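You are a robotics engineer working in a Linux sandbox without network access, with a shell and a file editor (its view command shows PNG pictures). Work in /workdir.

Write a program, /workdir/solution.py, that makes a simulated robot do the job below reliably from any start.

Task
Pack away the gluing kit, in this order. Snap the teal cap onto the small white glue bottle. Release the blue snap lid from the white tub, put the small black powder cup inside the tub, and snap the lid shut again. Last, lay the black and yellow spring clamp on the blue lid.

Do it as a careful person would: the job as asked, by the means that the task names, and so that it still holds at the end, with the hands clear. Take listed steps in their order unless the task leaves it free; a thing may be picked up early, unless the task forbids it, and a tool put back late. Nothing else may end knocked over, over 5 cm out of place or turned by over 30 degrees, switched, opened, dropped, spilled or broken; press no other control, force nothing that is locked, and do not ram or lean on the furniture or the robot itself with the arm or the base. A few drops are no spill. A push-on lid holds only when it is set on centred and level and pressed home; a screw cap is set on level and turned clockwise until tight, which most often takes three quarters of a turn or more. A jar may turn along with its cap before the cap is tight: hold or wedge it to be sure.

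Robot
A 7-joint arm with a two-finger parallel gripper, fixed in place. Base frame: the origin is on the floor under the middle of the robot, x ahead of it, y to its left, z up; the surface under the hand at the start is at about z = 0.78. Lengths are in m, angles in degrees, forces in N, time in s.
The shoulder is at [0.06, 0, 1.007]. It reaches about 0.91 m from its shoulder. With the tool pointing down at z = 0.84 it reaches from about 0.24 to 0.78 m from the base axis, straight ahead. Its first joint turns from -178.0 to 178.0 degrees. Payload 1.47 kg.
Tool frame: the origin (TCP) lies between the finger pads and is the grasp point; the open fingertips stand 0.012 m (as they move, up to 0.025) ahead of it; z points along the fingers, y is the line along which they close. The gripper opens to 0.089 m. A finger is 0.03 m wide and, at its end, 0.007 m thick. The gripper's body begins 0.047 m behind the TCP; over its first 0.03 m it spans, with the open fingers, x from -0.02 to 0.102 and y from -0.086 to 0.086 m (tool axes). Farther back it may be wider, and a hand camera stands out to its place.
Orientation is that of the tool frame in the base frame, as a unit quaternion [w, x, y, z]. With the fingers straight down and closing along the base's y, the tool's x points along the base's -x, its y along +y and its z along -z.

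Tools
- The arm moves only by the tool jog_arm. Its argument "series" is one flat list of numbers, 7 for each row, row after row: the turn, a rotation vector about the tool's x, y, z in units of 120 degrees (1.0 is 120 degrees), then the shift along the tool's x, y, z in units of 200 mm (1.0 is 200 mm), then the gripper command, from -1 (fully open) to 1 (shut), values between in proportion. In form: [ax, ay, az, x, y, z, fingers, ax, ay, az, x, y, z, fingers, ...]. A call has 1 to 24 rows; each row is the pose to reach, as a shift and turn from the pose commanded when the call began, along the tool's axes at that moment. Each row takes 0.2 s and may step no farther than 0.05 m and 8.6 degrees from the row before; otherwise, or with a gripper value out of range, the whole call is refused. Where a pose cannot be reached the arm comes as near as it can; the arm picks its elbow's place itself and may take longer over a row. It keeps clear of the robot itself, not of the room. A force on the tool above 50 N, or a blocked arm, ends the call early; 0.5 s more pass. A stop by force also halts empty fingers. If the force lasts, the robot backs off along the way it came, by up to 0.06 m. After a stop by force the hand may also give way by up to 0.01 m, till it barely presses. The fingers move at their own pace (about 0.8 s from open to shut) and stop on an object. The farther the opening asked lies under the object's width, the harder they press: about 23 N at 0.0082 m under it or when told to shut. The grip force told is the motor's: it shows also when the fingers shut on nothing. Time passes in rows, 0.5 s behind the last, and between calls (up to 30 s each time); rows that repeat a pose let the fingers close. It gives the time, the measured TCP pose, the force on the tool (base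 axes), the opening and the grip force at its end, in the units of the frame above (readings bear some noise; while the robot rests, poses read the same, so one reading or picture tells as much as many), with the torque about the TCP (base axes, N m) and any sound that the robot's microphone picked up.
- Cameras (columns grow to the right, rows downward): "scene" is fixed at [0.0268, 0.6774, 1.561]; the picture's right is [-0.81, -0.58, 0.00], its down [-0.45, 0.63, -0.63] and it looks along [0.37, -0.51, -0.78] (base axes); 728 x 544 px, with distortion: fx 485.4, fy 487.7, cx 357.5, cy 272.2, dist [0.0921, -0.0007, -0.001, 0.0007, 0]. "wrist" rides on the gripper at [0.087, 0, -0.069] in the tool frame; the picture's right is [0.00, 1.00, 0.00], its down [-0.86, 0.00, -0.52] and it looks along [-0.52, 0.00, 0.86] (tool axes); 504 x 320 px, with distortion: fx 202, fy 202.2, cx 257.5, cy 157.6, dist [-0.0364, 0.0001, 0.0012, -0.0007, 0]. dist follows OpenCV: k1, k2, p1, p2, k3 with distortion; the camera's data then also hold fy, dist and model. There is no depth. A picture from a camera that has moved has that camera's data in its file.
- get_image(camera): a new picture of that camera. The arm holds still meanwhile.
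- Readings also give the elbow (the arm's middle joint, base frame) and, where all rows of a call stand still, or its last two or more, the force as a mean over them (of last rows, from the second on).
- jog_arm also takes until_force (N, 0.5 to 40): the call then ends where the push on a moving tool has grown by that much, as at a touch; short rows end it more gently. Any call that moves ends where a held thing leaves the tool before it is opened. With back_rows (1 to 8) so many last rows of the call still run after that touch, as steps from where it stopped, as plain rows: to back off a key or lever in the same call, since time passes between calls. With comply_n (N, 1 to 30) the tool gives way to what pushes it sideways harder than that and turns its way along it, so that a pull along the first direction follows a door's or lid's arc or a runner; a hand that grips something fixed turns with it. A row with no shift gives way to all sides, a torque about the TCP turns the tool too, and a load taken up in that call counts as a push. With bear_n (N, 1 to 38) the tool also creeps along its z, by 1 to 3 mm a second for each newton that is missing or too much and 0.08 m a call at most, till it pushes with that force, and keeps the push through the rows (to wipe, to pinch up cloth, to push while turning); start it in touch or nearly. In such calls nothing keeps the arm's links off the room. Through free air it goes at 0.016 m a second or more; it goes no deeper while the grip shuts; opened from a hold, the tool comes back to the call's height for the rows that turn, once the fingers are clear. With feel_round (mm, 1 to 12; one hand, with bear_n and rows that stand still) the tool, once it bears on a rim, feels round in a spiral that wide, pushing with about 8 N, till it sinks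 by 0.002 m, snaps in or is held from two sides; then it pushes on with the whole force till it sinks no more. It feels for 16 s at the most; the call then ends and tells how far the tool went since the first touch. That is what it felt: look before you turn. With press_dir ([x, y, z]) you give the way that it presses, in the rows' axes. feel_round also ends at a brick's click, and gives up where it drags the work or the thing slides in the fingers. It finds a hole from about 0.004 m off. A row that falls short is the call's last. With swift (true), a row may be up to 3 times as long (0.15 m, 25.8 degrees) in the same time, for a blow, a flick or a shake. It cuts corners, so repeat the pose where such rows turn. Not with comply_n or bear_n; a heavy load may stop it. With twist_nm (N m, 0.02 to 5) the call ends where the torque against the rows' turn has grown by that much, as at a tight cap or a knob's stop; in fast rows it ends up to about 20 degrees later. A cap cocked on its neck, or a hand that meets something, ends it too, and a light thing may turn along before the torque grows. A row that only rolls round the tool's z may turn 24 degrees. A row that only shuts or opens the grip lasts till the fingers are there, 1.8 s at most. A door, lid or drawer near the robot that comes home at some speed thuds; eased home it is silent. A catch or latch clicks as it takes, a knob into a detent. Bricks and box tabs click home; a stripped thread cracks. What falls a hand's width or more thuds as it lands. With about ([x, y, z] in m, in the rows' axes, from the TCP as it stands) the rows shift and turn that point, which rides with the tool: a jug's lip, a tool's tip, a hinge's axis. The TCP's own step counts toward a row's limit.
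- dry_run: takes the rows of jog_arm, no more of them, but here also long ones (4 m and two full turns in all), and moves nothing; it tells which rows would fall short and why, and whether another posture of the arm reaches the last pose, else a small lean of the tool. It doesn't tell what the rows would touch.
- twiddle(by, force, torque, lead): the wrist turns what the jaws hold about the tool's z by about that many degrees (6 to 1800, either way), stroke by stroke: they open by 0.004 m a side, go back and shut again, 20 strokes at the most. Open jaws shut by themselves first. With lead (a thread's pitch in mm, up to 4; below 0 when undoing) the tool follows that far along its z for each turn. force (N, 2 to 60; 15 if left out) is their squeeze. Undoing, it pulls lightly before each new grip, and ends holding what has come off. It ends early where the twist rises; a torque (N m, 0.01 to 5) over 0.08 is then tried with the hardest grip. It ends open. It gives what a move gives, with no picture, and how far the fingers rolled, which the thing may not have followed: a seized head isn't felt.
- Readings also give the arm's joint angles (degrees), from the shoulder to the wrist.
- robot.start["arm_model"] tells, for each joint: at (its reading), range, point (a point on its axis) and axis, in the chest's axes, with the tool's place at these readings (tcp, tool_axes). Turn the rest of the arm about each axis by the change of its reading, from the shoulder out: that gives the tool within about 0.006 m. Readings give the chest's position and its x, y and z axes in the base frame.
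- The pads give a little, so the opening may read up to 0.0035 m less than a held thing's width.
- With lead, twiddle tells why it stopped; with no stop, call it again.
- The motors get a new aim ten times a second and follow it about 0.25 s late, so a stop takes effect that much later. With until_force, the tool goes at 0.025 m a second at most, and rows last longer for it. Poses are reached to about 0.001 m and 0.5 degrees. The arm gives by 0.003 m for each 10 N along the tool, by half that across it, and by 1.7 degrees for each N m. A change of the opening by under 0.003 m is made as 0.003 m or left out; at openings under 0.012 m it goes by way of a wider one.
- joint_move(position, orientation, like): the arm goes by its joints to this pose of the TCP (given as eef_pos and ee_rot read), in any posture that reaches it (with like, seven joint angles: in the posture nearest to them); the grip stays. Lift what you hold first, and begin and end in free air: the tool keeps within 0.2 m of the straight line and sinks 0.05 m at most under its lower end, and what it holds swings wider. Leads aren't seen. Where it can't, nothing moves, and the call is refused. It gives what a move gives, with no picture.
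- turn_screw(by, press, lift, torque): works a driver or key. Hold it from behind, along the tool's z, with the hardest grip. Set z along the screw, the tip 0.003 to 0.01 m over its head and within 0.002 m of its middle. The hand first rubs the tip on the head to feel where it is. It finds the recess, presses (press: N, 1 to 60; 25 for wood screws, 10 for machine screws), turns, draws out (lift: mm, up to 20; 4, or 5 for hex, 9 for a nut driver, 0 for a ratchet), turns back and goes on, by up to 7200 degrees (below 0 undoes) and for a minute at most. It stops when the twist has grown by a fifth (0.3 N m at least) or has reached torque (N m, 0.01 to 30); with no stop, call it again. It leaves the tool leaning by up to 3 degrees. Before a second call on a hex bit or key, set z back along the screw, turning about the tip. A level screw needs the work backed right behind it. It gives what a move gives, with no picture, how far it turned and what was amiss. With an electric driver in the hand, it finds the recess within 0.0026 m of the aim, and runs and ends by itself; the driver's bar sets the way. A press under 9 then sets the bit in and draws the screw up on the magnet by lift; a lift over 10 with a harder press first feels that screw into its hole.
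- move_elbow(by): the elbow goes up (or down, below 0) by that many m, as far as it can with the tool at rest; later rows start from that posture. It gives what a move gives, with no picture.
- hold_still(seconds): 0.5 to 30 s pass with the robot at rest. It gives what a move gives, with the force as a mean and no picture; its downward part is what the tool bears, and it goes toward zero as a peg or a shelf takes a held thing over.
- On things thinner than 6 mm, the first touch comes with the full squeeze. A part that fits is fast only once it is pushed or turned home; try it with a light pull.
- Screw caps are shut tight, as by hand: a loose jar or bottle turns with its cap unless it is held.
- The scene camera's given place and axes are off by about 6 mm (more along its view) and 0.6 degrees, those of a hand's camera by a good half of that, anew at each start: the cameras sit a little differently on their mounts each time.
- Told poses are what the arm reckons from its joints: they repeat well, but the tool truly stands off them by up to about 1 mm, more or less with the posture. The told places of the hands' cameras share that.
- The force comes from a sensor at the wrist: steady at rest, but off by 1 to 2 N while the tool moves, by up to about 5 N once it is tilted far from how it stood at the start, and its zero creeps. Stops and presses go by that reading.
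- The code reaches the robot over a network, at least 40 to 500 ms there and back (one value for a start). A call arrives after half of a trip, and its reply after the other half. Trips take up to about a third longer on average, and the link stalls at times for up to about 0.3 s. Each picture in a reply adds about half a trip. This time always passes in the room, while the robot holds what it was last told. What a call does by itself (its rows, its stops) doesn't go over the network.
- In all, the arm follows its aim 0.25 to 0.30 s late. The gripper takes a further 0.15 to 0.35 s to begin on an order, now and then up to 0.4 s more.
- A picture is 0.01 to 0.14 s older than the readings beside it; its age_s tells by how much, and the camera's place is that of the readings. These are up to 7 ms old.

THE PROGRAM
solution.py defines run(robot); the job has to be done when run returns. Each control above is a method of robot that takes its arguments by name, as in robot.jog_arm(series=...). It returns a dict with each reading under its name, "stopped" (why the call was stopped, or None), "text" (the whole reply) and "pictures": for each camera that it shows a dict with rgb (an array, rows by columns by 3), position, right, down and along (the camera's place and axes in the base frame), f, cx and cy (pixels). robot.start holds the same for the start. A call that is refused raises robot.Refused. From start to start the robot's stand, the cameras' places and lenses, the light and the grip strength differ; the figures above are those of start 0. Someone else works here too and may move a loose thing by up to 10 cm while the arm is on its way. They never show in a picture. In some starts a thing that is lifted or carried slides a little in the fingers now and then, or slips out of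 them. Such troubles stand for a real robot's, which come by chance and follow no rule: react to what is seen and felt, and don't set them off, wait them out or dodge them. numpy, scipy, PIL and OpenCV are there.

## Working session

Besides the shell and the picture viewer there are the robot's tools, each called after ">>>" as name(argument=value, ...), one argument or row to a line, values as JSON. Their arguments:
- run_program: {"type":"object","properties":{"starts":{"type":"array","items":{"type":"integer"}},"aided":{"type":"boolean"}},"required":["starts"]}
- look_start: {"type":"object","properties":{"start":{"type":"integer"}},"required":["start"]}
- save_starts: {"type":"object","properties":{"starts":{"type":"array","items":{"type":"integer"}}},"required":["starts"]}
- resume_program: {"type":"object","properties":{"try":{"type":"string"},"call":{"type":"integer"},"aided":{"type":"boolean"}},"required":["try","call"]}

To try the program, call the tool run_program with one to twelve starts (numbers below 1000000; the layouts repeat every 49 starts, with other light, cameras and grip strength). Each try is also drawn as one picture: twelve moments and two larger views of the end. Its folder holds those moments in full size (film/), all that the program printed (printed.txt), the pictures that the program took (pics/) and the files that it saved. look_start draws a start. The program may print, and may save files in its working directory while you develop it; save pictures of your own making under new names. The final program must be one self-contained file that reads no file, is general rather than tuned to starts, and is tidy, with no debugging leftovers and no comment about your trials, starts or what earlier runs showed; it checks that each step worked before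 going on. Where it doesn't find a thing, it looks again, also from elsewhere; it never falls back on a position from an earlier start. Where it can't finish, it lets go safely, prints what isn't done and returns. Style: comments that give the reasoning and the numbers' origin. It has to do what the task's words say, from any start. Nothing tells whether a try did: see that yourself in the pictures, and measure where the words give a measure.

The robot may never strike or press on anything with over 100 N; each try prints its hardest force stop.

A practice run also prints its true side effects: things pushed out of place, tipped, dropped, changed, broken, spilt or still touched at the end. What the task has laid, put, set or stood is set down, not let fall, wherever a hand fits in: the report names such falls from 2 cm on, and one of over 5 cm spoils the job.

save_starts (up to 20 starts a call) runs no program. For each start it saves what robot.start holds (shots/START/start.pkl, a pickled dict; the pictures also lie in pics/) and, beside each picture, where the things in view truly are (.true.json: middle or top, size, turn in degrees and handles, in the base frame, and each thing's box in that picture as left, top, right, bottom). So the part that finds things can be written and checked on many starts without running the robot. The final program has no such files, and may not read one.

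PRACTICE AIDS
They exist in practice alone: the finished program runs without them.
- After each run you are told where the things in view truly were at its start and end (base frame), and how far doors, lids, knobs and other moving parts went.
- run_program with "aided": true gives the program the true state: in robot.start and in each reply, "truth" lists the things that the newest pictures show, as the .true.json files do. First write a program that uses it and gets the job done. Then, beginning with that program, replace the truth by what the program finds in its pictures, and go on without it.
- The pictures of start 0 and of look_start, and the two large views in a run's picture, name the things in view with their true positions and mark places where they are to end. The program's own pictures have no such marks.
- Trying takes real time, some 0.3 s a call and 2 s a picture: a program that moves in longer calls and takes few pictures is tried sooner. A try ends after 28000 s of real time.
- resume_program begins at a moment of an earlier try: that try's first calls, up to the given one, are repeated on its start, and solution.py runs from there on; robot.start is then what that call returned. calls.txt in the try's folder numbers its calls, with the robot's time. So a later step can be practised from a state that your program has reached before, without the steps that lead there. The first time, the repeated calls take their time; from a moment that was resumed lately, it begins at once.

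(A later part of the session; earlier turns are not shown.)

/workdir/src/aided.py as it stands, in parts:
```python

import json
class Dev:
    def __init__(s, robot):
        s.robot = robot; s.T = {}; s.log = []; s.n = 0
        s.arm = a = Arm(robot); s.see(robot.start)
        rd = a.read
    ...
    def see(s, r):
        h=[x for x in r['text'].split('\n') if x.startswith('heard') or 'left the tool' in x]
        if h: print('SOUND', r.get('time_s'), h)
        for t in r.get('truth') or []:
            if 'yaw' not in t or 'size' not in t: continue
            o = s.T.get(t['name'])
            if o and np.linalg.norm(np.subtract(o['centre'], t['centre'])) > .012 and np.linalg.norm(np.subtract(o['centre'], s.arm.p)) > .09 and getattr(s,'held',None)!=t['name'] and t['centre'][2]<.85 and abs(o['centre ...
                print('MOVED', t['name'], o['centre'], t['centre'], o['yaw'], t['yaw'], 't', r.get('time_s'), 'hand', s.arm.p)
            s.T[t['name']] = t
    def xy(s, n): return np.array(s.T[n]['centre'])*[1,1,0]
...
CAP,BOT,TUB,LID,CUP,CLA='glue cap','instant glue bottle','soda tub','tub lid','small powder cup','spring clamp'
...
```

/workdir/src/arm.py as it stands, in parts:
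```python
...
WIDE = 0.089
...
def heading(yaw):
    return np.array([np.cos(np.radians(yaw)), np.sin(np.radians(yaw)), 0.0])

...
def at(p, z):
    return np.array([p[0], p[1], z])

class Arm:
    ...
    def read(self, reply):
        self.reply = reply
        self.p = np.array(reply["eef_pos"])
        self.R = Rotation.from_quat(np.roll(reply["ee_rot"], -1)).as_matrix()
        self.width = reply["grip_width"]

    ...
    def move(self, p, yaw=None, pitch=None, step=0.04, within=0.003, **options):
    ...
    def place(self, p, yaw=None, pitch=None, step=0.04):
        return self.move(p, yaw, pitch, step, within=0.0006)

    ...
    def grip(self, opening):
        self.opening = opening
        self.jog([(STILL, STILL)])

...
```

```bash
cd /workdir; for d in runs/025_*; do echo == $d; grep -E "MOVED|SOUND|^CAP|^POP|^LID|press|^end|Trouble|Error|side|lid grip|open |lid down|lid on|clamp grip" $d/printed.txt | cut -c1-190; done
```

```text
== runs/025_start1
SOUND 74.5 ['heard: snap']
press 26 t 74.5 p [0.6803, 0.029, 0.8817] F [-3.5, -1.4, 23.9] T [-0.05, 0.12, -0.01] w 0.0136 27.4 | cap [0.681, 0.028, 0.86] t0 tle [0.681, 0.028, 0.823] t0 ['heard: snap']
CAP True
SOUND 107.2 ['heard: pop']
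POP True 3
open t 113.0 p [0.4404, 0.1408, 0.8281] F [-0.7, -1.2, -0.7] T [0.17, -0.01, -0.09] w 0.0887 0.1 | tub [0.44, 0.157, 0.815] t0 lid [0.44, 0.157, 0.849] t0 
grip side -1
lid grip t 133.2 p [0.4521, 0.1285, 0.8552] F [0.2, 0.3, 0.0] T [-0.04, 0.04, 0.0] w 0.086 25.9 | tub [0.44, 0.157, 0.815] t0 lid [0.44, 0.157, 0.85] t0 
MOVED glass jar [0.962, 0.382, 0.837] [0.894, 0.471, 0.837] -45.0 -45.0 t 146.2 hand [0.5154 0.2876 0.9408]
MOVED glass jar [0.894, 0.471, 0.837] [0.962, 0.382, 0.837] -45.0 -45.0 t 149.1 hand [0.5443 0.2624 0.8696]
MOVED glass jar [0.962, 0.382, 0.837] [0.894, 0.471, 0.837] -45.0 -45.0 t 150.2 hand [0.544  0.2617 0.8706]
MOVED glass jar [0.894, 0.471, 0.837] [0.962, 0.382, 0.837] -45.0 -45.0 t 150.2 hand [0.544  0.2617 0.8706]
MOVED glass jar [0.962, 0.382, 0.837] [0.894, 0.471, 0.837] -45.0 -45.0 t 151.4 hand [0.544  0.2629 0.8703]
MOVED glass jar [0.894, 0.471, 0.837] [0.962, 0.382, 0.837] -45.0 -45.0 t 151.4 hand [0.544  0.2629 0.8703]
MOVED glass jar [0.962, 0.382, 0.837] [0.894, 0.471, 0.837] -45.0 -45.0 t None hand [0.544  0.2629 0.8703]
MOVED glass jar [0.894, 0.471, 0.837] [0.962, 0.382, 0.837] -45.0 -45.0 t None hand [0.544  0.2629 0.8703]
MOVED glass jar [0.962, 0.382, 0.837] [0.894, 0.471, 0.837] -45.0 -45.0 t 152.9 hand [0.544  0.2616 0.8444]
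MOVED glass jar [0.894, 0.471, 0.837] [0.962, 0.382, 0.837] -45.0 -45.0 t 152.9 hand [0.544  0.2616 0.8444]
MOVED glass jar [0.962, 0.382, 0.837] [0.894, 0.471, 0.837] -45.0 -45.0 t 154.1 hand [0.5438 0.2617 0.8455]
MOVED glass jar [0.894, 0.471, 0.837] [0.962, 0.382, 0.837] -45.0 -45.0 t 154.1 hand [0.5438 0.2617 0.8455]
MOVED glass jar [0.962, 0.382, 0.837] [0.894, 0.471, 0.837] -45.0 -45.0 t 155.3 hand [0.5438 0.2626 0.8454]
MOVED glass jar [0.894, 0.471, 0.837] [0.962, 0.382, 0.837] -45.0 -45.0 t 155.3 hand [0.5438 0.2626 0.8454]
MOVED glass jar [0.962, 0.382, 0.837] [0.894, 0.471, 0.837] -45.0 -45.0 t 157.2 hand [0.5443 0.262  0.8235]
MOVED glass jar [0.894, 0.471, 0.837] [0.962, 0.382, 0.837] -45.0 -45.0 t 157.2 hand [0.5443 0.262  0.8235]
MOVED glass jar [0.962, 0.382, 0.837] [0.894, 0.471, 0.837] -45.0 -45.0 t 158.8 hand [0.5442 0.2619 0.8232]
MOVED glass jar [0.894, 0.471, 0.837] [0.962, 0.382, 0.837] -45.0 -45.0 t 158.8 hand [0.5442 0.2619 0.8232]
MOVED glass jar [0.962, 0.382, 0.837] [0.894, 0.471, 0.837] -45.0 -45.0 t 160.7 hand [0.5441 0.2614 0.9086]
MOVED glass jar [0.894, 0.471, 0.837] [0.962, 0.382, 0.837] -45.0 -45.0 t 160.7 hand [0.5441 0.2614 0.9086]
MOVED glass jar [0.962, 0.382, 0.837] [0.894, 0.471, 0.837] -45.0 -45.0 t None hand [0.5441 0.2614 0.9086]
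MOVED glass jar [0.894, 0.471, 0.837] [0.962, 0.382, 0.837] -45.0 -45.0 t None hand [0.5441 0.2614 0.9086]
lid grip t 190.5 p [0.5658, 0.0749, 0.797] F [0.2, 0.0, -0.5] T [-0.01, 0.05, 0.01] w 0.086 26.2 | lid [0.554, 0.103, 0.785] t0 tub [0.44, 0.157, 0.815] t0 
lid down t 198.2 p [0.452, 0.129, 0.8617] F [0.4, -0.1, 0.5] T [0.02, 0.04, 0.02] w 0.086 26.2 | lid [0.44, 0.158, 0.849] t0 tub [0.44, 0.158, 0.815] t0 ['stopped in row 5: the force on the 
lid on t 203.0 p [0.4292, 0.1865, 0.9052] F [0.1, 0.2, -0.5] T [-0.02, 0.05, 0.01] w 0.0887 0.1 | lid [0.441, 0.158, 0.849] t0 tub [0.44, 0.158, 0.815] t0 
SOUND 218.3 ['heard: snap']
press 18 t 218.3 p [0.4413, 0.1584, 0.8769] F [-4.0, -2.0, 17.9] T [-0.09, 0.11, 0.0] w 0.0 21.0 | lid [0.441, 0.158, 0.848] t0 tub [0.441, 0.158, 0.815] t0 ['heard: snap']
LID True
clamp grip t 243.2 p [0.2854, 0.3981, 0.8052] F [0.3, 0.0, 0.1] T [0.01, 0.06, 0.01] w 0.0585 27.0 | amp [0.286, 0.428, 0.793] t2 lid [0.44, 0.157, 0.848] t0 
end t 259.0 p [0.4838, 0.1138, 0.9799] F [0.0, -0.4, -0.5] T [0.04, 0.04, 0.0] w 0.0748 0.1 | amp [0.455, 0.174, 0.865] t3 lid [0.441, 0.157, 0.848] t0 
== runs/025_start2
SOUND 64.7 ['heard: snap']
press 14 t 64.7 p [0.644, 0.0643, 0.8838] F [-1.4, -1.3, 12.7] T [-0.01, 0.08, 0.0] w 0.0127 21.5 | cap [0.644, 0.064, 0.86] t1 tle [0.644, 0.064, 0.823] t0 ['heard: snap']
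CAP True
SOUND 91.8 ['heard: pop']
POP True 2
open t 97.2 p [0.4055, 0.1762, 0.8271] F [0.3, -0.2, -0.2] T [0.12, -0.09, 0.01] w 0.0883 0.2 | tub [0.403, 0.193, 0.815] t0 lid [0.403, 0.193, 0.849] t0 
grip side 1
lid grip t 113.4 p [0.4076, 0.1624, 0.8545] F [0.2, -0.2, -0.1] T [0.03, 0.02, 0.0] w 0.0 16.3 | tub [0.398, 0.223, 0.815] t0 lid [0.398, 0.223, 0.849] t0 
SOUND 157.0 ['heard: snap']
    a.move(at(d.xy(LID), z + .05) + g * .043, y); d.pic('lidnear'); a.place(at(d.xy(LID), z + .02) + g * .043); a.feel(at(d.xy(LID), z) + g * .043); a.feel(at(d.xy(LID), z) + g * .031, 3); d
    raise Trouble("out of reach")
<run_path>.Trouble: out of reach
== runs/025_start3
SOUND 76.5 ['heard: snap']
press 18 t 76.5 p [0.6439, 0.1339, 0.8838] F [-2.9, -1.0, 17.0] T [-0.06, 0.11, 0.01] w 0.0136 27.9 | cap [0.644, 0.134, 0.86] t0 tle [0.644, 0.134, 0.823] t0 ['heard: snap']
CAP True
SOUND 117.3 ['heard: pop']
POP True 4
open t 122.8 p [0.4103, 0.2471, 0.828] F [0.0, 0.0, 0.3] T [-0.04, -0.02, 0.02] w 0.0887 0.1 | tub [0.405, 0.264, 0.815] t0 lid [0.405, 0.264, 0.849] t0 
grip side -1
lid grip t 144.9 p [0.4043, 0.2334, 0.8553] F [0.0, 0.2, 0.2] T [-0.04, -0.01, 0.01] w 0.0856 28.1 | tub [0.405, 0.264, 0.815] t0 lid [0.405, 0.264, 0.849] t0 
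MOVED glass jar [0.926, 0.488, 0.837] [0.859, 0.576, 0.837] -45.0 -45.0 t None hand [0.5431 0.3474 0.9409]
MOVED glass jar [0.859, 0.576, 0.837] [0.926, 0.488, 0.837] -45.0 -45.0 t None hand [0.5431 0.3474 0.9409]
MOVED glass jar [0.926, 0.488, 0.837] [0.859, 0.576, 0.837] -45.0 -45.0 t 164.7 hand [0.5101 0.3677 0.9397]
MOVED glass jar [0.859, 0.576, 0.837] [0.926, 0.488, 0.837] -45.0 -45.0 t 164.7 hand [0.5101 0.3677 0.9397]
MOVED glass jar [0.926, 0.488, 0.837] [0.859, 0.576, 0.837] -45.0 -45.0 t 166.8 hand [0.5079 0.3681 0.8698]
MOVED glass jar [0.859, 0.576, 0.837] [0.926, 0.488, 0.837] -45.0 -45.0 t 166.8 hand [0.5079 0.3681 0.8698]
MOVED glass jar [0.926, 0.488, 0.837] [0.859, 0.576, 0.837] -45.0 -45.0 t 167.8 hand [0.5096 0.3682 0.8696]
MOVED glass jar [0.859, 0.576, 0.837] [0.926, 0.488, 0.837] -45.0 -45.0 t 167.8 hand [0.5096 0.3682 0.8696]
MOVED glass jar [0.926, 0.488, 0.837] [0.859, 0.576, 0.837] -45.0 -45.0 t 168.9 hand [0.5085 0.3674 0.8707]
MOVED glass jar [0.859, 0.576, 0.837] [0.926, 0.488, 0.837] -45.0 -45.0 t 168.9 hand [0.5085 0.3674 0.8707]
MOVED glass jar [0.926, 0.488, 0.837] [0.859, 0.576, 0.837] -45.0 -45.0 t None hand [0.5085 0.3674 0.8707]
MOVED glass jar [0.859, 0.576, 0.837] [0.926, 0.488, 0.837] -45.0 -45.0 t None hand [0.5085 0.3674 0.8707]
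MOVED glass jar [0.926, 0.488, 0.837] [0.859, 0.576, 0.837] -45.0 -45.0 t 170.2 hand [0.5097 0.3684 0.8449]
MOVED glass jar [0.859, 0.576, 0.837] [0.926, 0.488, 0.837] -45.0 -45.0 t 170.2 hand [0.5097 0.3684 0.8449]
MOVED glass jar [0.926, 0.488, 0.837] [0.859, 0.576, 0.837] -45.0 -45.0 t 171.2 hand [0.509  0.3679 0.8452]
MOVED glass jar [0.859, 0.576, 0.837] [0.926, 0.488, 0.837] -45.0 -45.0 t 171.2 hand [0.509  0.3679 0.8452]
MOVED glass jar [0.926, 0.488, 0.837] [0.859, 0.576, 0.837] -45.0 -45.0 t 173.1 hand [0.5093 0.3679 0.8241]
MOVED glass jar [0.859, 0.576, 0.837] [0.926, 0.488, 0.837] -45.0 -45.0 t 173.1 hand [0.5093 0.3679 0.8241]
MOVED glass jar [0.926, 0.488, 0.837] [0.859, 0.576, 0.837] -45.0 -45.0 t 174.6 hand [0.5086 0.3685 0.8238]
MOVED glass jar [0.859, 0.576, 0.837] [0.926, 0.488, 0.837] -45.0 -45.0 t 174.6 hand [0.5086 0.3685 0.8238]
MOVED glass jar [0.926, 0.488, 0.837] [0.859, 0.576, 0.837] -45.0 -45.0 t 176.5 hand [0.5081 0.3679 0.908 ]
MOVED glass jar [0.859, 0.576, 0.837] [0.926, 0.488, 0.837] -45.0 -45.0 t 176.5 hand [0.5081 0.3679 0.908 ]
MOVED glass jar [0.926, 0.488, 0.837] [0.859, 0.576, 0.837] -45.0 -45.0 t None hand [0.5081 0.3679 0.908 ]
MOVED glass jar [0.859, 0.576, 0.837] [0.926, 0.488, 0.837] -45.0 -45.0 t None hand [0.5081 0.3679 0.908 ]
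lid grip t 207.6 p [0.5163, 0.1805, 0.7968] F [-0.2, 0.1, 0.3] T [-0.01, -0.06, 0.0] w 0.0853 27.4 | lid [0.517, 0.211, 0.785] t0 tub [0.405, 0.264, 0.815] t0 
lid down t 216.4 p [0.4039, 0.2331, 0.8617] F [-0.5, -0.1, 1.0] T [0.0, -0.06, 0.01] w 0.0853 27.1 | lid [0.405, 0.264, 0.849] t0 tub [0.405, 0.264, 0.815] t0 ['stopped in row 5: the force o
lid on t 220.7 p [0.4067, 0.2942, 0.9048] F [-0.2, 0.4, 0.0] T [-0.05, -0.06, 0.0] w 0.0887 0.1 | lid [0.405, 0.264, 0.849] t0 tub [0.405, 0.264, 0.815] t0 
SOUND 237.2 ['heard: snap']
press 30 t 237.2 p [0.4055, 0.2638, 0.877] F [-4.2, -4.5, 29.7] T [-0.25, 0.05, 0.01] w 0.0 21.9 | lid [0.406, 0.265, 0.848] t0 tub [0.406, 0.265, 0.815] t0 ['heard: snap']
LID True
clamp grip t 259.6 p [0.2522, 0.5044, 0.8065] F [-0.4, -0.4, 2.7] T [-0.07, -0.01, 0.02] w 0.058 27.9 | amp [0.251, 0.536, 0.793] t1 lid [0.402, 0.262, 0.848] t0 
end t 273.8 p [0.4448, 0.2207, 0.9798] F [-0.2, -0.1, 0.1] T [-0.01, -0.03, 0.0] w 0.0748 0.0 | amp [0.413, 0.282, 0.865] t3 lid [0.402, 0.263, 0.848] t0 
== runs/025_start4
SOUND 85.4 ['heard: snap']
press 18 t 85.4 p [0.6797, 0.0987, 0.8833] F [-2.8, -1.2, 17.9] T [0.01, 0.14, -0.01] w 0.0137 27.8 | cap [0.681, 0.099, 0.86] t0 tle [0.681, 0.099, 0.823] t0 ['heard: snap']
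CAP True
SOUND 123.0 ['heard: pop']
POP True 3
open t 129.3 p [0.4426, 0.211, 0.8263] F [-0.8, -0.2, -0.7] T [0.11, -0.03, -0.11] w 0.0889 0.1 | tub [0.439, 0.229, 0.815] t0 lid [0.439, 0.228, 0.849] t0 
grip side -1
lid grip t 154.0 p [0.434, 0.1981, 0.8554] F [0.3, -0.2, -0.1] T [0.02, 0.06, -0.01] w 0.0851 27.7 | tub [0.439, 0.229, 0.815] t0 lid [0.439, 0.229, 0.85] t0 
MOVED glass jar [0.961, 0.453, 0.837] [0.894, 0.541, 0.837] -45.0 -45.0 t 173.4 hand [0.5431 0.3333 0.9401]
MOVED glass jar [0.894, 0.541, 0.837] [0.961, 0.453, 0.837] -45.0 -45.0 t 174.9 hand [0.5448 0.3321 0.8702]
MOVED glass jar [0.961, 0.453, 0.837] [0.894, 0.541, 0.837] -45.0 -45.0 t 176.3 hand [0.5431 0.3334 0.8697]
MOVED glass jar [0.894, 0.541, 0.837] [0.961, 0.453, 0.837] -45.0 -45.0 t 176.3 hand [0.5431 0.3334 0.8697]
MOVED glass jar [0.961, 0.453, 0.837] [0.894, 0.541, 0.837] -45.0 -45.0 t 177.6 hand [0.5446 0.3328 0.8711]
MOVED glass jar [0.894, 0.541, 0.837] [0.961, 0.453, 0.837] -45.0 -45.0 t 177.6 hand [0.5446 0.3328 0.8711]
MOVED glass jar [0.961, 0.453, 0.837] [0.894, 0.541, 0.837] -45.0 -45.0 t None hand [0.5446 0.3328 0.8711]
MOVED glass jar [0.894, 0.541, 0.837] [0.961, 0.453, 0.837] -45.0 -45.0 t None hand [0.5446 0.3328 0.8711]
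MOVED glass jar [0.961, 0.453, 0.837] [0.894, 0.541, 0.837] -45.0 -45.0 t 179.5 hand [0.5438 0.3332 0.8444]
MOVED glass jar [0.894, 0.541, 0.837] [0.961, 0.453, 0.837] -45.0 -45.0 t 179.5 hand [0.5438 0.3332 0.8444]
MOVED glass jar [0.961, 0.453, 0.837] [0.894, 0.541, 0.837] -45.0 -45.0 t 180.8 hand [0.5442 0.333  0.8447]
MOVED glass jar [0.894, 0.541, 0.837] [0.961, 0.453, 0.837] -45.0 -45.0 t 180.8 hand [0.5442 0.333  0.8447]
MOVED glass jar [0.961, 0.453, 0.837] [0.894, 0.541, 0.837] -45.0 -45.0 t 183.0 hand [0.5437 0.3328 0.8244]
MOVED glass jar [0.894, 0.541, 0.837] [0.961, 0.453, 0.837] -45.0 -45.0 t 183.0 hand [0.5437 0.3328 0.8244]
MOVED glass jar [0.961, 0.453, 0.837] [0.894, 0.541, 0.837] -45.0 -45.0 t 184.7 hand [0.5438 0.3328 0.8246]
MOVED glass jar [0.894, 0.541, 0.837] [0.961, 0.453, 0.837] -45.0 -45.0 t 184.7 hand [0.5438 0.3328 0.8246]
MOVED glass jar [0.961, 0.453, 0.837] [0.894, 0.541, 0.837] -45.0 -45.0 t 186.8 hand [0.5436 0.3327 0.9074]
MOVED glass jar [0.894, 0.541, 0.837] [0.961, 0.453, 0.837] -45.0 -45.0 t 186.8 hand [0.5436 0.3327 0.9074]
MOVED glass jar [0.961, 0.453, 0.837] [0.894, 0.541, 0.837] -45.0 -45.0 t None hand [0.5436 0.3327 0.9074]
MOVED glass jar [0.894, 0.541, 0.837] [0.961, 0.453, 0.837] -45.0 -45.0 t None hand [0.5436 0.3327 0.9074]
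lid grip t 221.2 p [0.5494, 0.1462, 0.7965] F [0.1, -0.1, -0.1] T [0.0, 0.02, -0.01] w 0.0859 27.8 | lid [0.554, 0.176, 0.785] t0 tub [0.439, 0.229, 0.815] t0 
lid down t 232.6 p [0.4344, 0.1992, 0.8611] F [-0.1, -0.4, 0.9] T [0.05, 0.0, -0.01] w 0.0859 27.8 | lid [0.439, 0.229, 0.85] t0 tub [0.439, 0.229, 0.815] t0 ['stopped in row 5: the force on
lid on t 238.1 p [0.4452, 0.2585, 0.9048] F [0.1, -0.1, 0.1] T [0.01, 0.01, 0.0] w 0.0889 0.1 | lid [0.44, 0.229, 0.849] t0 tub [0.439, 0.229, 0.815] t0 
SOUND 258.3 ['heard: snap']
press 26 t 258.3 p [0.4406, 0.229, 0.8765] F [-5.1, -1.2, 25.3] T [-0.14, 0.15, -0.02] w 0.0 22.5 | lid [0.44, 0.23, 0.848] t0 tub [0.44, 0.23, 0.815] t0 ['heard: snap']
LID True
clamp grip t 281.2 p [0.2867, 0.4682, 0.806] F [0.7, -0.7, 2.6] T [0.06, 0.02, -0.01] w 0.0585 27.8 | amp [0.287, 0.5, 0.793] t2 lid [0.438, 0.228, 0.848] t0 
end t 299.0 p [0.3962, 0.2707, 0.9804] F [0.1, 0.0, 0.3] T [0.01, 0.02, -0.01] w 0.0749 0.0 | amp [0.453, 0.246, 0.865] t3 lid [0.438, 0.228, 0.848] t0 
== runs/025_start5
SOUND 84.8 ['heard: snap']
press 30 t 84.8 p [0.7146, 0.1346, 0.8698] F [-1.7, 0.4, 23.2] T [0.03, 0.03, 0.0] w 0.0132 28.2 | cap [0.715, 0.136, 0.86] t0 tle [0.716, 0.136, 0.823] t0 ['heard: snap']
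CAP True
SOUND 121.8 ['heard: pop']
POP True 4
open t 127.3 p [0.479, 0.2468, 0.8264] F [-0.2, 0.3, -0.4] T [0.0, 0.03, -0.05] w 0.0888 0.1 | tub [0.475, 0.265, 0.815] t0 lid [0.475, 0.264, 0.849] t0 
grip side -1
lid grip t 147.6 p [0.5057, 0.2657, 0.8555] F [0.0, 0.3, 0.3] T [-0.05, 0.02, 0.0] w 0.0861 27.8 | tub [0.475, 0.265, 0.815] t0 lid [0.475, 0.265, 0.85] t0 
lid grip t 198.3 p [0.6179, 0.2129, 0.7966] F [-0.2, 0.1, 0.1] T [0.0, -0.02, 0.01] w 0.0861 27.3 | lid [0.587, 0.212, 0.785] t0 tub [0.475, 0.265, 0.815] t0 
lid down t 206.0 p [0.5046, 0.2667, 0.8659] F [0.0, 0.2, 0.1] T [-0.03, 0.01, 0.0] w 0.0855 26.7 | lid [0.473, 0.266, 0.854] t1 tub [0.475, 0.265, 0.815] t0 ['stopped in row 4: the force on 
lid on t 210.0 p [0.445, 0.2644, 0.9053] F [-0.2, 0.0, 0.0] T [0.02, 0.01, 0.0] w 0.0888 0.1 | lid [0.475, 0.265, 0.849] t0 tub [0.475, 0.265, 0.815] t0 
SOUND 222.0 ['heard: snap']
press 14 t 222.0 p [0.4754, 0.2649, 0.877] F [-1.9, -1.0, 12.7] T [-0.06, 0.15, 0.0] w 0.0 21.6 | lid [0.475, 0.265, 0.848] t0 tub [0.475, 0.265, 0.815] t0 ['heard: snap']
LID True
clamp grip t 238.8 p [0.3214, 0.5039, 0.8054] F [0.1, 0.1, 0.2] T [-0.02, 0.04, 0.0] w 0.0584 27.9 | amp [0.322, 0.534, 0.793] t1 lid [0.474, 0.264, 0.848] t0 
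end t 250.9 p [0.4315, 0.3069, 0.9802] F [0.0, -0.2, 0.3] T [0.04, 0.02, 0.0] w 0.0749 0.0 | amp [0.488, 0.281, 0.865] t3 lid [0.474, 0.265, 0.848] t0 
== runs/025_start6
press 34 t 86.7 p [0.6807, 0.0285, 0.8684] F [-3.8, 0.1, 33.7] T [0.03, 0.22, 0.02] w 0.0132 28.0 | cap [0.68, 0.029, 0.861] t1 tle [0.68, 0.029, 0.823] t0 
press 38 t 88.4 p [0.6808, 0.0285, 0.8684] F [-4.7, -0.6, 38.5] T [0.01, 0.25, 0.01] w 0.0132 28.0 | cap [0.68, 0.029, 0.861] t1 tle [0.681, 0.029, 0.823] t0 
CAP False
SOUND 124.3 ['heard: pop']
POP True 3
open t 130.0 p [0.4402, 0.1405, 0.8283] F [0.5, -0.2, 0.0] T [-0.04, -0.03, 0.08] w 0.0888 0.2 | tub [0.439, 0.158, 0.815] t0 lid [0.44, 0.158, 0.849] t0 
grip side 1
lid grip t 147.5 p [0.4409, 0.1271, 0.8551] F [0.4, 0.2, 0.3] T [-0.03, 0.05, 0.01] w 0.0 22.8 | tub [0.438, 0.188, 0.815] t0 lid [0.438, 0.188, 0.849] t0 
SOUND 195.4 ['heard: snap']
lid grip t 199.6 p [0.4421, 0.1455, 0.8392] F [0.3, 0.1, 0.6] T [-0.02, 0.05, 0.01] w 0.0 20.3 | lid [0.44, 0.206, 0.848] t0 tub [0.44, 0.206, 0.815] t0 ['stops so far: 1, the hardest at 82 
lid down t 206.9 p [0.4435, 0.1455, 0.8771] F [-0.3, 0.0, 3.9] T [0.08, 0.12, 0.03] w 0.0 21.9 | lid [0.442, 0.199, 0.849] t2 tub [0.441, 0.2, 0.816] t2 ['stops so far: 1, the hardest at 82 
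lid on t 212.0 p [0.427, 0.1685, 0.9045] F [0.6, -0.6, -0.4] T [0.07, 0.1, 0.01] w 0.0884 0.1 | lid [0.426, 0.198, 0.848] t0 tub [0.426, 0.198, 0.815] t0 ['stops so far: 1, the hardest at 82
press 34 t 233.2 p [0.4272, 0.1982, 0.8768] F [-1.8, -1.3, 34.5] T [-0.23, 0.16, 0.01] w 0.0 22.2 | lid [0.428, 0.199, 0.848] t0 tub [0.428, 0.199, 0.815] t0 ['stops so far: 1, the hardest a
press 38 t 234.9 p [0.4272, 0.1982, 0.8768] F [-1.8, -1.7, 37.8] T [-0.26, 0.15, 0.02] w 0.0 22.4 | lid [0.428, 0.199, 0.848] t0 tub [0.428, 0.199, 0.815] t0 ['stops so far: 1, the hardest a
LID False
SOUND 255.2 ['stopped in row 1: the held thing left the tool; the commanded pose is now the measured one']
clamp grip t 255.2 p [0.2866, 0.3994, 0.8272] F [0.4, -0.4, 1.4] T [-0.01, 0.15, 0.01] w 0.0 22.7 | amp [0.325, 0.392, 0.793] t1 lid [0.421, 0.195, 0.848] t0 ['stops so far: 1, the hardest a
end t 270.7 p [0.4587, 0.1476, 0.9801] F [0.7, -0.3, 0.5] T [0.04, 0.12, 0.01] w 0.0749 0.0 | amp [0.326, 0.392, 0.792] t2 lid [0.416, 0.19, 0.848] t0 ['stops so far: 1, the hardest at 82 N'
```

```bash
cd /workdir; python3 - <<'EOF'
s=open('src/aided.py').read()
s=s.replace("import json\n","import json\n_log = open('log.txt', 'w', buffering=1)\n_print = print\ndef print(*a): _print(*a, file=_log)\n")
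s=s.replace("if 'yaw' not in t or 'size' not in t: continue","if 'yaw' not in t or 'size' not in t or 'jar' in t['name']: continue")
open('src/aided.py','w').write(s)
EOF
cat > last.sh <<'EOF'
#!/bin/bash
d=$(ls -d /workdir/runs/* | tail -${1:-1} | head -1); cat $d/log.txt 2>/dev/null || cat $d/printed.txt
EOF
grep -h "^spot" runs/025_*/printed.txt; awk '$2>132 && $2<148' runs/025_start6/calls.txt | tr '\n' ';'
cat src/arm.py > solution.py; sed '/^def run/,$d' src/aided.py >> solution.py; cat >> solution.py <<'EOF'
def run(robot):
    d = Dev(robot); a = d.arm; Z = .78; d.watch=(LID,); a.opening=WIDE
    a.yaw=np.degrees(np.arctan2(-a.R[1,0],-a.R[0,0]))%360
    home=d.xy(LID)
    for off in (.031,.027):
      for sg in (1,-1):
        for k in range(6):
            back=home-d.xy(LID); y0=100+k*7.5
            y=y0 if (heading(y0)*sg)@back<=0 else y0+180
            g=heading(y)*sg; z=Z+.075; c=d.xy(LID)
            a.move(at(c,Z+.11)+g*.043,y); a.place(at(c,z+.02)+g*.043); a.move(at(c,z)+g*.043); a.place(at(c,z)+g*off,step=.004); c1=d.xy(LID); a.grip(0)
            print(off,sg,'rel yaw %.1f'%((y-d.T[LID]['yaw'])%180),'pushed %.4f'%((c-c1)@g),'w',a.width,'squirt %.4f'%((c1-d.xy(LID))@g),'final off %.4f'%((a.p-d.xy(LID))@g),'z',a.p[2],d.T[LID]['centre'][2],a.reply['wrist_force'])
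            a.grip(WIDE); a.move(a.p+g*.01); a.move(at(a.p,Z+.11))
EOF
```

```text
spot [0.55328847 0.10417272 0.        ] 112.44835330463175 0.03699999999999996
spot [0.51628847 0.14017272 0.        ] 279.36568375443795 0.03616233263943016
spot [0.51828847 0.21117272 0.        ] 87.42384510431091 0.030144777048638313
spot [0.55228847 0.17617272 0.        ] 81.14127968054515 0.02196076204845071
spot [0.58828847 0.21217272 0.        ] 182.56043798115346 0.037
spot [0.55228847 0.10517272 0.        ] 272.6305985147026 0.033910923465996966
92 133.2 s jog_arm;93 135.8 s jog_arm;94 135.9 s get_image;95 136.9 s jog_arm;96 138.0 s jog_arm;97 138.2 s get_image;98 139.4 s jog_arm;99 140.5 s jog_arm;100 141.6 s jog_arm;101 143.5 s jog_arm;102 145.0 s jog_arm;103 147.5 s jog_arm;
```

>>> resume_program(
  try="025_start6",
  call=95,
  aided=true,
)

```text
start 6: the program ran to its end; ended at 478 s after 246 calls; force stops 0; side effects: none; picture: runs/026_start6/film.png
truly, at the start (base frame, m): instant glue bottle middle [0.679, 0.029, 0.823], turned -45.0 degrees; soda tub middle [0.438, 0.156, 0.815], turned -45.0 degrees; small powder cup middle [0.544, 0.262, 0.796], turned -45.0 degrees; spring clamp middle [0.285, 0.425, 0.792], turned -45.0 degrees; tub lid middle [0.438, 0.156, 0.848], turned -45.0 degrees; pipe lamp body middle [0.494, 0.437, 0.836], turned -69.0 degrees; marked pipe middle [0.276, 0.601, 0.848], turned -45.0 degrees; pipe cradle middle [0.276, 0.601, 0.798], turned -45.0 degrees; bracket box middle [0.399, 0.654, 0.8], turned -37.0 degrees
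truly, at the end (base frame, m): instant glue bottle middle [0.677, 0.029, 0.823], turned -42.0 degrees; soda tub middle [0.442, 0.157, 0.815], turned -47.0 degrees; small powder cup middle [0.544, 0.262, 0.796], turned -45.0 degrees; spring clamp middle [0.285, 0.425, 0.792], turned -45.0 degrees; tub lid middle [0.442, 0.157, 0.849], turned -27.0 degrees; glue cap middle [0.676, 0.029, 0.861], turned -76.0 degrees; pipe lamp body middle [0.494, 0.437, 0.836], turned -69.0 degrees; teaspoon middle [0.774, 0.117, 0.787], turned 37.0 degrees; eraser middle [0.884, 0.234, 0.786], turned 25.0 degrees
```

```bash
cd /workdir; ./last.sh | cut -c1-200
```

```text
0.031 1 rel yaw 139.0 pushed 0.0000 w 0.0 squirt 0.0306 final off 0.0616 z 0.8553 0.849 [0.6, -0.5, 0.1]
0.031 1 rel yaw 147.5 pushed 0.0000 w 0.0835 squirt 0.0010 final off 0.0319 z 0.8552 0.85 [1.2, 0.2, 0.4]
0.031 1 rel yaw 142.0 pushed 0.0000 w 0.0 squirt 0.0295 final off 0.0606 z 0.855 0.849 [1.0, 0.2, -0.2]
0.031 1 rel yaw 149.5 pushed 0.0000 w 0.0845 squirt 0.0000 final off 0.0314 z 0.8557 0.849 [1.4, -0.6, 2.9]
0.031 1 rel yaw 157.0 pushed 0.0000 w 0.0861 squirt 0.0000 final off 0.0309 z 0.8558 0.849 [0.8, 0.1, -0.1]
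0.031 1 rel yaw 164.5 pushed 0.0000 w 0.0848 squirt 0.0000 final off 0.0311 z 0.8555 0.849 [0.4, 0.0, 0.1]
0.031 -1 rel yaw 124.0 pushed 0.0000 w 0.0 squirt 0.0294 final off 0.0609 z 0.855 0.849 [0.9, -0.4, 0.7]
0.031 -1 rel yaw 126.5 pushed 0.0000 w 0.0815 squirt 0.0041 final off 0.0350 z 0.855 0.849 [0.8, -0.8, 0.3]
0.031 -1 rel yaw 134.0 pushed 0.0000 w 0.0861 squirt 0.0000 final off 0.0311 z 0.8554 0.849 [0.3, -0.5, 2.6]
0.031 -1 rel yaw 149.5 pushed 0.0000 w 0.0 squirt 0.0297 final off 0.0609 z 0.8549 0.849 [0.6, 0.0, 0.1]
0.031 -1 rel yaw 158.0 pushed 0.0000 w 0.0855 squirt 0.0006 final off 0.0314 z 0.8548 0.85 [0.7, -0.2, 0.2]
0.031 -1 rel yaw 165.5 pushed 0.0000 w 0.0848 squirt -0.0007 final off 0.0308 z 0.8553 0.849 [1.2, -0.3, 2.4]
0.027 1 rel yaw 136.0 pushed 0.0010 w 0.0 squirt 0.0322 final off 0.0611 z 0.8556 0.849 [0.7, -0.5, 0.3]
0.027 1 rel yaw 157.5 pushed 0.0000 w 0.0 squirt 0.0345 final off 0.0615 z 0.8547 0.849 [1.2, -0.1, 0.3]
0.027 1 rel yaw 166.0 pushed 0.0000 w 0.0848 squirt 0.0031 final off 0.0304 z 0.8555 0.85 [0.4, -0.5, 0.3]
0.027 1 rel yaw 172.5 pushed 0.0000 w 0.0874 squirt 0.0008 final off 0.0281 z 0.8556 0.849 [0.9, -0.2, 0.6]
0.027 1 rel yaw 0.0 pushed 0.0000 w 0.0874 squirt 0.0000 final off 0.0273 z 0.8553 0.849 [0.7, -0.5, 2.8]
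0.027 1 rel yaw 6.5 pushed 0.0000 w 0.0884 squirt 0.0000 final off 0.0265 z 0.8553 0.849 [0.9, -0.3, 0.7]
0.027 -1 rel yaw 136.0 pushed 0.0000 w 0.0 squirt 0.0344 final off 0.0614 z 0.8547 0.849 [0.8, -0.5, 0.4]
0.027 -1 rel yaw 134.5 pushed 0.0000 w 0.0 squirt 0.0338 final off 0.0614 z 0.8553 0.849 [1.0, -0.2, 0.7]
0.027 -1 rel yaw 142.0 pushed 0.0000 w 0.0881 squirt -0.0004 final off 0.0270 z 0.8555 0.849 [0.7, -0.5, 0.7]
0.027 -1 rel yaw 150.5 pushed -0.0008 w 0.0884 squirt 0.0000 final off 0.0260 z 0.8556 0.849 [0.7, 0.1, 0.8]
0.027 -1 rel yaw 158.0 pushed 0.0000 w 0.0871 squirt 0.0000 final off 0.0272 z 0.856 0.85 [0.6, -0.6, 2.8]
0.027 -1 rel yaw 164.5 pushed 0.0000 w 0.0874 squirt 0.0000 final off 0.0271 z 0.855 0.849 [0.4, -0.6, 0.7]
```

```bash
cd /workdir; cat src/arm.py > solution.py; sed '/^def run/,$d' src/aided.py >> solution.py; cat >> solution.py <<'EOF'
def run(robot):
    d = Dev(robot); a = d.arm; Z = .78; d.watch=(LID,); a.opening=WIDE
    a.yaw=np.degrees(np.arctan2(-a.R[1,0],-a.R[0,0]))%360
    home=d.xy(LID); sg=-1; off=.029
    for z,w in ((.855,.083),(.848,0),(.859,0),(.852,0)):
        print('z',z,'w',w)
        for k in range(12):
            back=home-d.xy(LID); y0=92+k*3.7
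            y=y0 if (heading(y0)*sg)@back<=0.01 else y0+180
            g=heading(y)*sg; c=d.xy(LID)
            a.move(at(c,Z+.10)+g*.043,y); a.move(at(c,z)+g*.043); a.place(at(c,z)+g*off,step=.004); c1=d.xy(LID); ly=d.T[LID]['yaw']; a.grip(w); F=a.reply['wrist_force'][2]; w1=a.width; gf=a.reply['grasp_force']
            if w: a.read(robot.hold_still(seconds=2))
            print('  yaw %.0f rel %.0f'%(y,(y-ly)%180),'w',w1,a.width,gf,'squirt %.4f'%((c1-d.xy(LID))@g),'spin',d.T[LID]['yaw']-ly,'off %.4f'%((a.p-d.xy(LID))@g),'side %.4f'%((a.p-c1)@heading(y+90)),F)
            a.grip(WIDE); a.move(at(a.p,Z+.10)+g*.005)
EOF
```

```text
(no output)
```

>>> resume_program(
  try="025_start6",
  call=95,
  aided=true,
)

```text
start 6: the program ran to its end; ended at 673 s after 350 calls; force stops 0; side effects: none; picture: runs/027_start6/film.png
truly, at the start (base frame, m): instant glue bottle middle [0.679, 0.029, 0.823], turned -45.0 degrees; soda tub middle [0.438, 0.156, 0.815], turned -45.0 degrees; small powder cup middle [0.544, 0.262, 0.796], turned -45.0 degrees; spring clamp middle [0.285, 0.425, 0.792], turned -45.0 degrees; tub lid middle [0.438, 0.156, 0.848], turned -45.0 degrees; pipe lamp body middle [0.494, 0.437, 0.836], turned -69.0 degrees; marked pipe middle [0.276, 0.601, 0.848], turned -45.0 degrees; pipe cradle middle [0.276, 0.601, 0.798], turned -45.0 degrees; bracket box middle [0.399, 0.654, 0.8], turned -37.0 degrees
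truly, at the end (base frame, m): instant glue bottle middle [0.677, 0.029, 0.823], turned -42.0 degrees; soda tub middle [0.44, 0.149, 0.815], turned -61.0 degrees; small powder cup middle [0.544, 0.262, 0.796], turned -45.0 degrees; tub lid middle [0.44, 0.149, 0.849], turned -115.0 degrees; pipe lamp body middle [0.494, 0.437, 0.836], turned -69.0 degrees; glue cap middle [0.676, 0.029, 0.861], turned -76.0 degrees; teaspoon middle [0.774, 0.117, 0.787], turned 37.0 degrees; marked pipe middle [0.276, 0.601, 0.848], turned -45.0 degrees; pipe cradle middle [0.276, 0.601, 0.798], turned -45.0 degrees
```

```bash
cd /workdir; ./last.sh | cut -c1-200
```

```text
z 0.855 w 0.083
  yaw 92 rel 138 w 0.0832 0.0832 1.3 squirt 0.0030 spin -5.0 off 0.0325 side 0.0001 0.2
  yaw 96 rel 147 w 0.0861 0.0861 18.0 squirt 0.0000 spin 0.0 off 0.0289 side 0.0001 0.3
  yaw 99 rel 150 w 0.0861 0.0861 17.3 squirt 0.0000 spin 0.0 off 0.0292 side 0.0002 0.2
  yaw 103 rel 154 w 0.0868 0.0868 17.3 squirt 0.0010 spin 0.0 off 0.0291 side -0.0004 0.4
  yaw 107 rel 158 w 0.0865 0.0865 17.5 squirt 0.0007 spin 0.0 off 0.0296 side -0.0008 2.3
  yaw 110 rel 162 w 0.0868 0.0868 18.0 squirt -0.0004 spin 0.0 off 0.0289 side 0.0002 0.6
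  yaw 114 rel 165 w 0.0835 0.0835 1.1 squirt 0.0031 spin -3.0 off 0.0325 side -0.0004 0.1
  yaw 118 rel 172 w 0.0835 0.0835 1.6 squirt 0.0036 spin 4.0 off 0.0320 side 0.0001 0.0
  yaw 122 rel 172 w 0.0835 0.0835 1.6 squirt 0.0031 spin 2.0 off 0.0324 side -0.0003 0.0
  yaw 305 rel 173 w 0.0861 0.0861 17.6 squirt 0.0006 spin 1.0 off 0.0291 side 0.0005 0.5
  yaw 309 rel 176 w 0.0868 0.0868 18.1 squirt 0.0000 spin 0.0 off 0.0294 side -0.0009 1.0
  yaw 313 rel 180 w 0.0868 0.0868 18.1 squirt 0.0007 spin 0.0 off 0.0288 side 0.0002 2.7
z 0.848 w 0
  yaw 272 rel 139 w 0.0865 0.0865 27.3 squirt 0.0000 spin 1.0 off 0.0290 side 0.0000 0.5
  yaw 276 rel 142 w 0.0 0.0 20.2 squirt 0.0321 spin 6.0 off 0.0610 side 0.0001 0.1
  yaw 99 rel 138 w 0.0868 0.0868 28.3 squirt 0.0000 spin 0.0 off 0.0292 side 0.0001 2.7
  yaw 103 rel 142 w 0.0 0.0 22.7 squirt 0.0308 spin -7.0 off 0.0604 side 0.0003 0.2
  yaw 287 rel 152 w 0.0 0.0 22.4 squirt 0.0317 spin -7.0 off 0.0610 side -0.0008 0.1
  yaw 110 rel 162 w 0.0785 0.0785 27.4 squirt 0.0085 spin -6.0 off 0.0378 side 0.0003 0.1
  yaw 114 rel 172 w 0.0855 0.0855 27.3 squirt 0.0009 spin 0.0 off 0.0300 side -0.0004 0.4
  yaw 118 rel 176 w 0.0868 0.0868 28.3 squirt 0.0000 spin 0.0 off 0.0290 side -0.0000 3.2
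  yaw 122 rel 1 w 0.0865 0.0865 27.7 squirt -0.0005 spin 1.0 off 0.0292 side -0.0005 2.8
  yaw 125 rel 3 w 0.0865 0.0865 27.7 squirt 0.0000 spin 0.0 off 0.0290 side 0.0002 0.4
  yaw 129 rel 7 w 0.0 0.0 22.5 squirt 0.0320 spin -5.0 off 0.0609 side 0.0006 0.3
  yaw 313 rel 15 w 0.0 0.0 22.5 squirt 0.0318 spin 14.0 off 0.0610 side 0.0005 0.1
z 0.859 w 0
  yaw 92 rel 140 w 0.0868 0.0868 27.4 squirt 0.0000 spin 1.0 off 0.0289 side 0.0002 2.7
  yaw 96 rel 143 w 0.0 0.0 20.5 squirt 0.0320 spin -13.0 off 0.0615 side -0.0003 0.1
  yaw 279 rel 159 w 0.0865 0.0865 27.4 squirt 0.0000 spin 0.0 off 0.0294 side 0.0000 2.8
  yaw 283 rel 163 w 0.0 0.0 22.1 squirt 0.0318 spin -17.0 off 0.0616 side -0.0003 0.0
  yaw 107 rel 4 w 0.0842 0.0842 27.4 squirt 0.0019 spin -3.0 off 0.0314 side -0.0005 3.0
  yaw 110 rel 10 w 0.0865 0.0865 28.2 squirt -0.0004 spin 0.0 off 0.0287 side -0.0003 0.8
  yaw 114 rel 14 w 0.0865 0.0865 27.8 squirt 0.0000 spin 0.0 off 0.0289 side -0.0001 0.3
  yaw 118 rel 18 w 0.0868 0.0868 26.7 squirt 0.0005 spin 0.0 off 0.0294 side 0.0000 1.0
  yaw 122 rel 22 w 0.0868 0.0868 27.5 squirt 0.0000 spin 0.0 off 0.0293 side -0.0001 2.7
  yaw 125 rel 26 w 0.0871 0.0871 26.7 squirt -0.0006 spin 0.0 off 0.0290 side -0.0003 0.5
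  yaw 129 rel 30 w 0.0861 0.0861 28.3 squirt 0.0000 spin -1.0 off 0.0292 side 0.0002 0.7
  yaw 133 rel 35 w 0.0 0.0 23.2 squirt 0.0326 spin 11.0 off 0.0615 side 0.0002 0.2
z 0.852 w 0
  yaw 272 rel 163 w 0.0 0.0 22.7 squirt 0.0320 spin -18.0 off 0.0617 side 0.0004 0.7
  yaw 96 rel 5 w 0.0868 0.0868 27.9 squirt -0.0001 spin 1.0 off 0.0288 side -0.0001 0.7
  yaw 99 rel 7 w 0.0 0.0 22.9 squirt 0.0314 spin -4.0 off 0.0607 side -0.0003 0.5
  yaw 283 rel 15 w 0.0861 0.0861 27.3 squirt 0.0002 spin 0.0 off 0.0291 side 0.0005 0.9
  yaw 287 rel 19 w 0.0865 0.0865 27.2 squirt 0.0000 spin 0.0 off 0.0297 side -0.0008 3.4
  yaw 290 rel 22 w 0.0865 0.0865 28.0 squirt 0.0000 spin 0.0 off 0.0294 side 0.0002 1.0
  yaw 294 rel 26 w 0.0868 0.0868 27.2 squirt 0.0000 spin 0.0 off 0.0290 side 0.0001 0.9
  yaw 298 rel 31 w 0.0 0.0 22.6 squirt 0.0322 spin 10.0 off 0.0615 side -0.0003 0.4
  yaw 122 rel 25 w 0.0865 0.0865 27.7 squirt 0.0009 spin 0.0 off 0.0298 side -0.0004 3.1
  yaw 125 rel 28 w 0.0 0.0 22.3 squirt 0.0322 spin -16.0 off 0.0615 side 0.0003 0.5
  yaw 309 rel 48 w 0.0865 0.0865 27.3 squirt 0.0000 spin 0.0 off 0.0291 side 0.0003 0.7
  yaw 313 rel 52 w 0.0 0.0 22.3 squirt 0.0319 spin -16.0 off 0.0608 side -0.0005 0.0
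```

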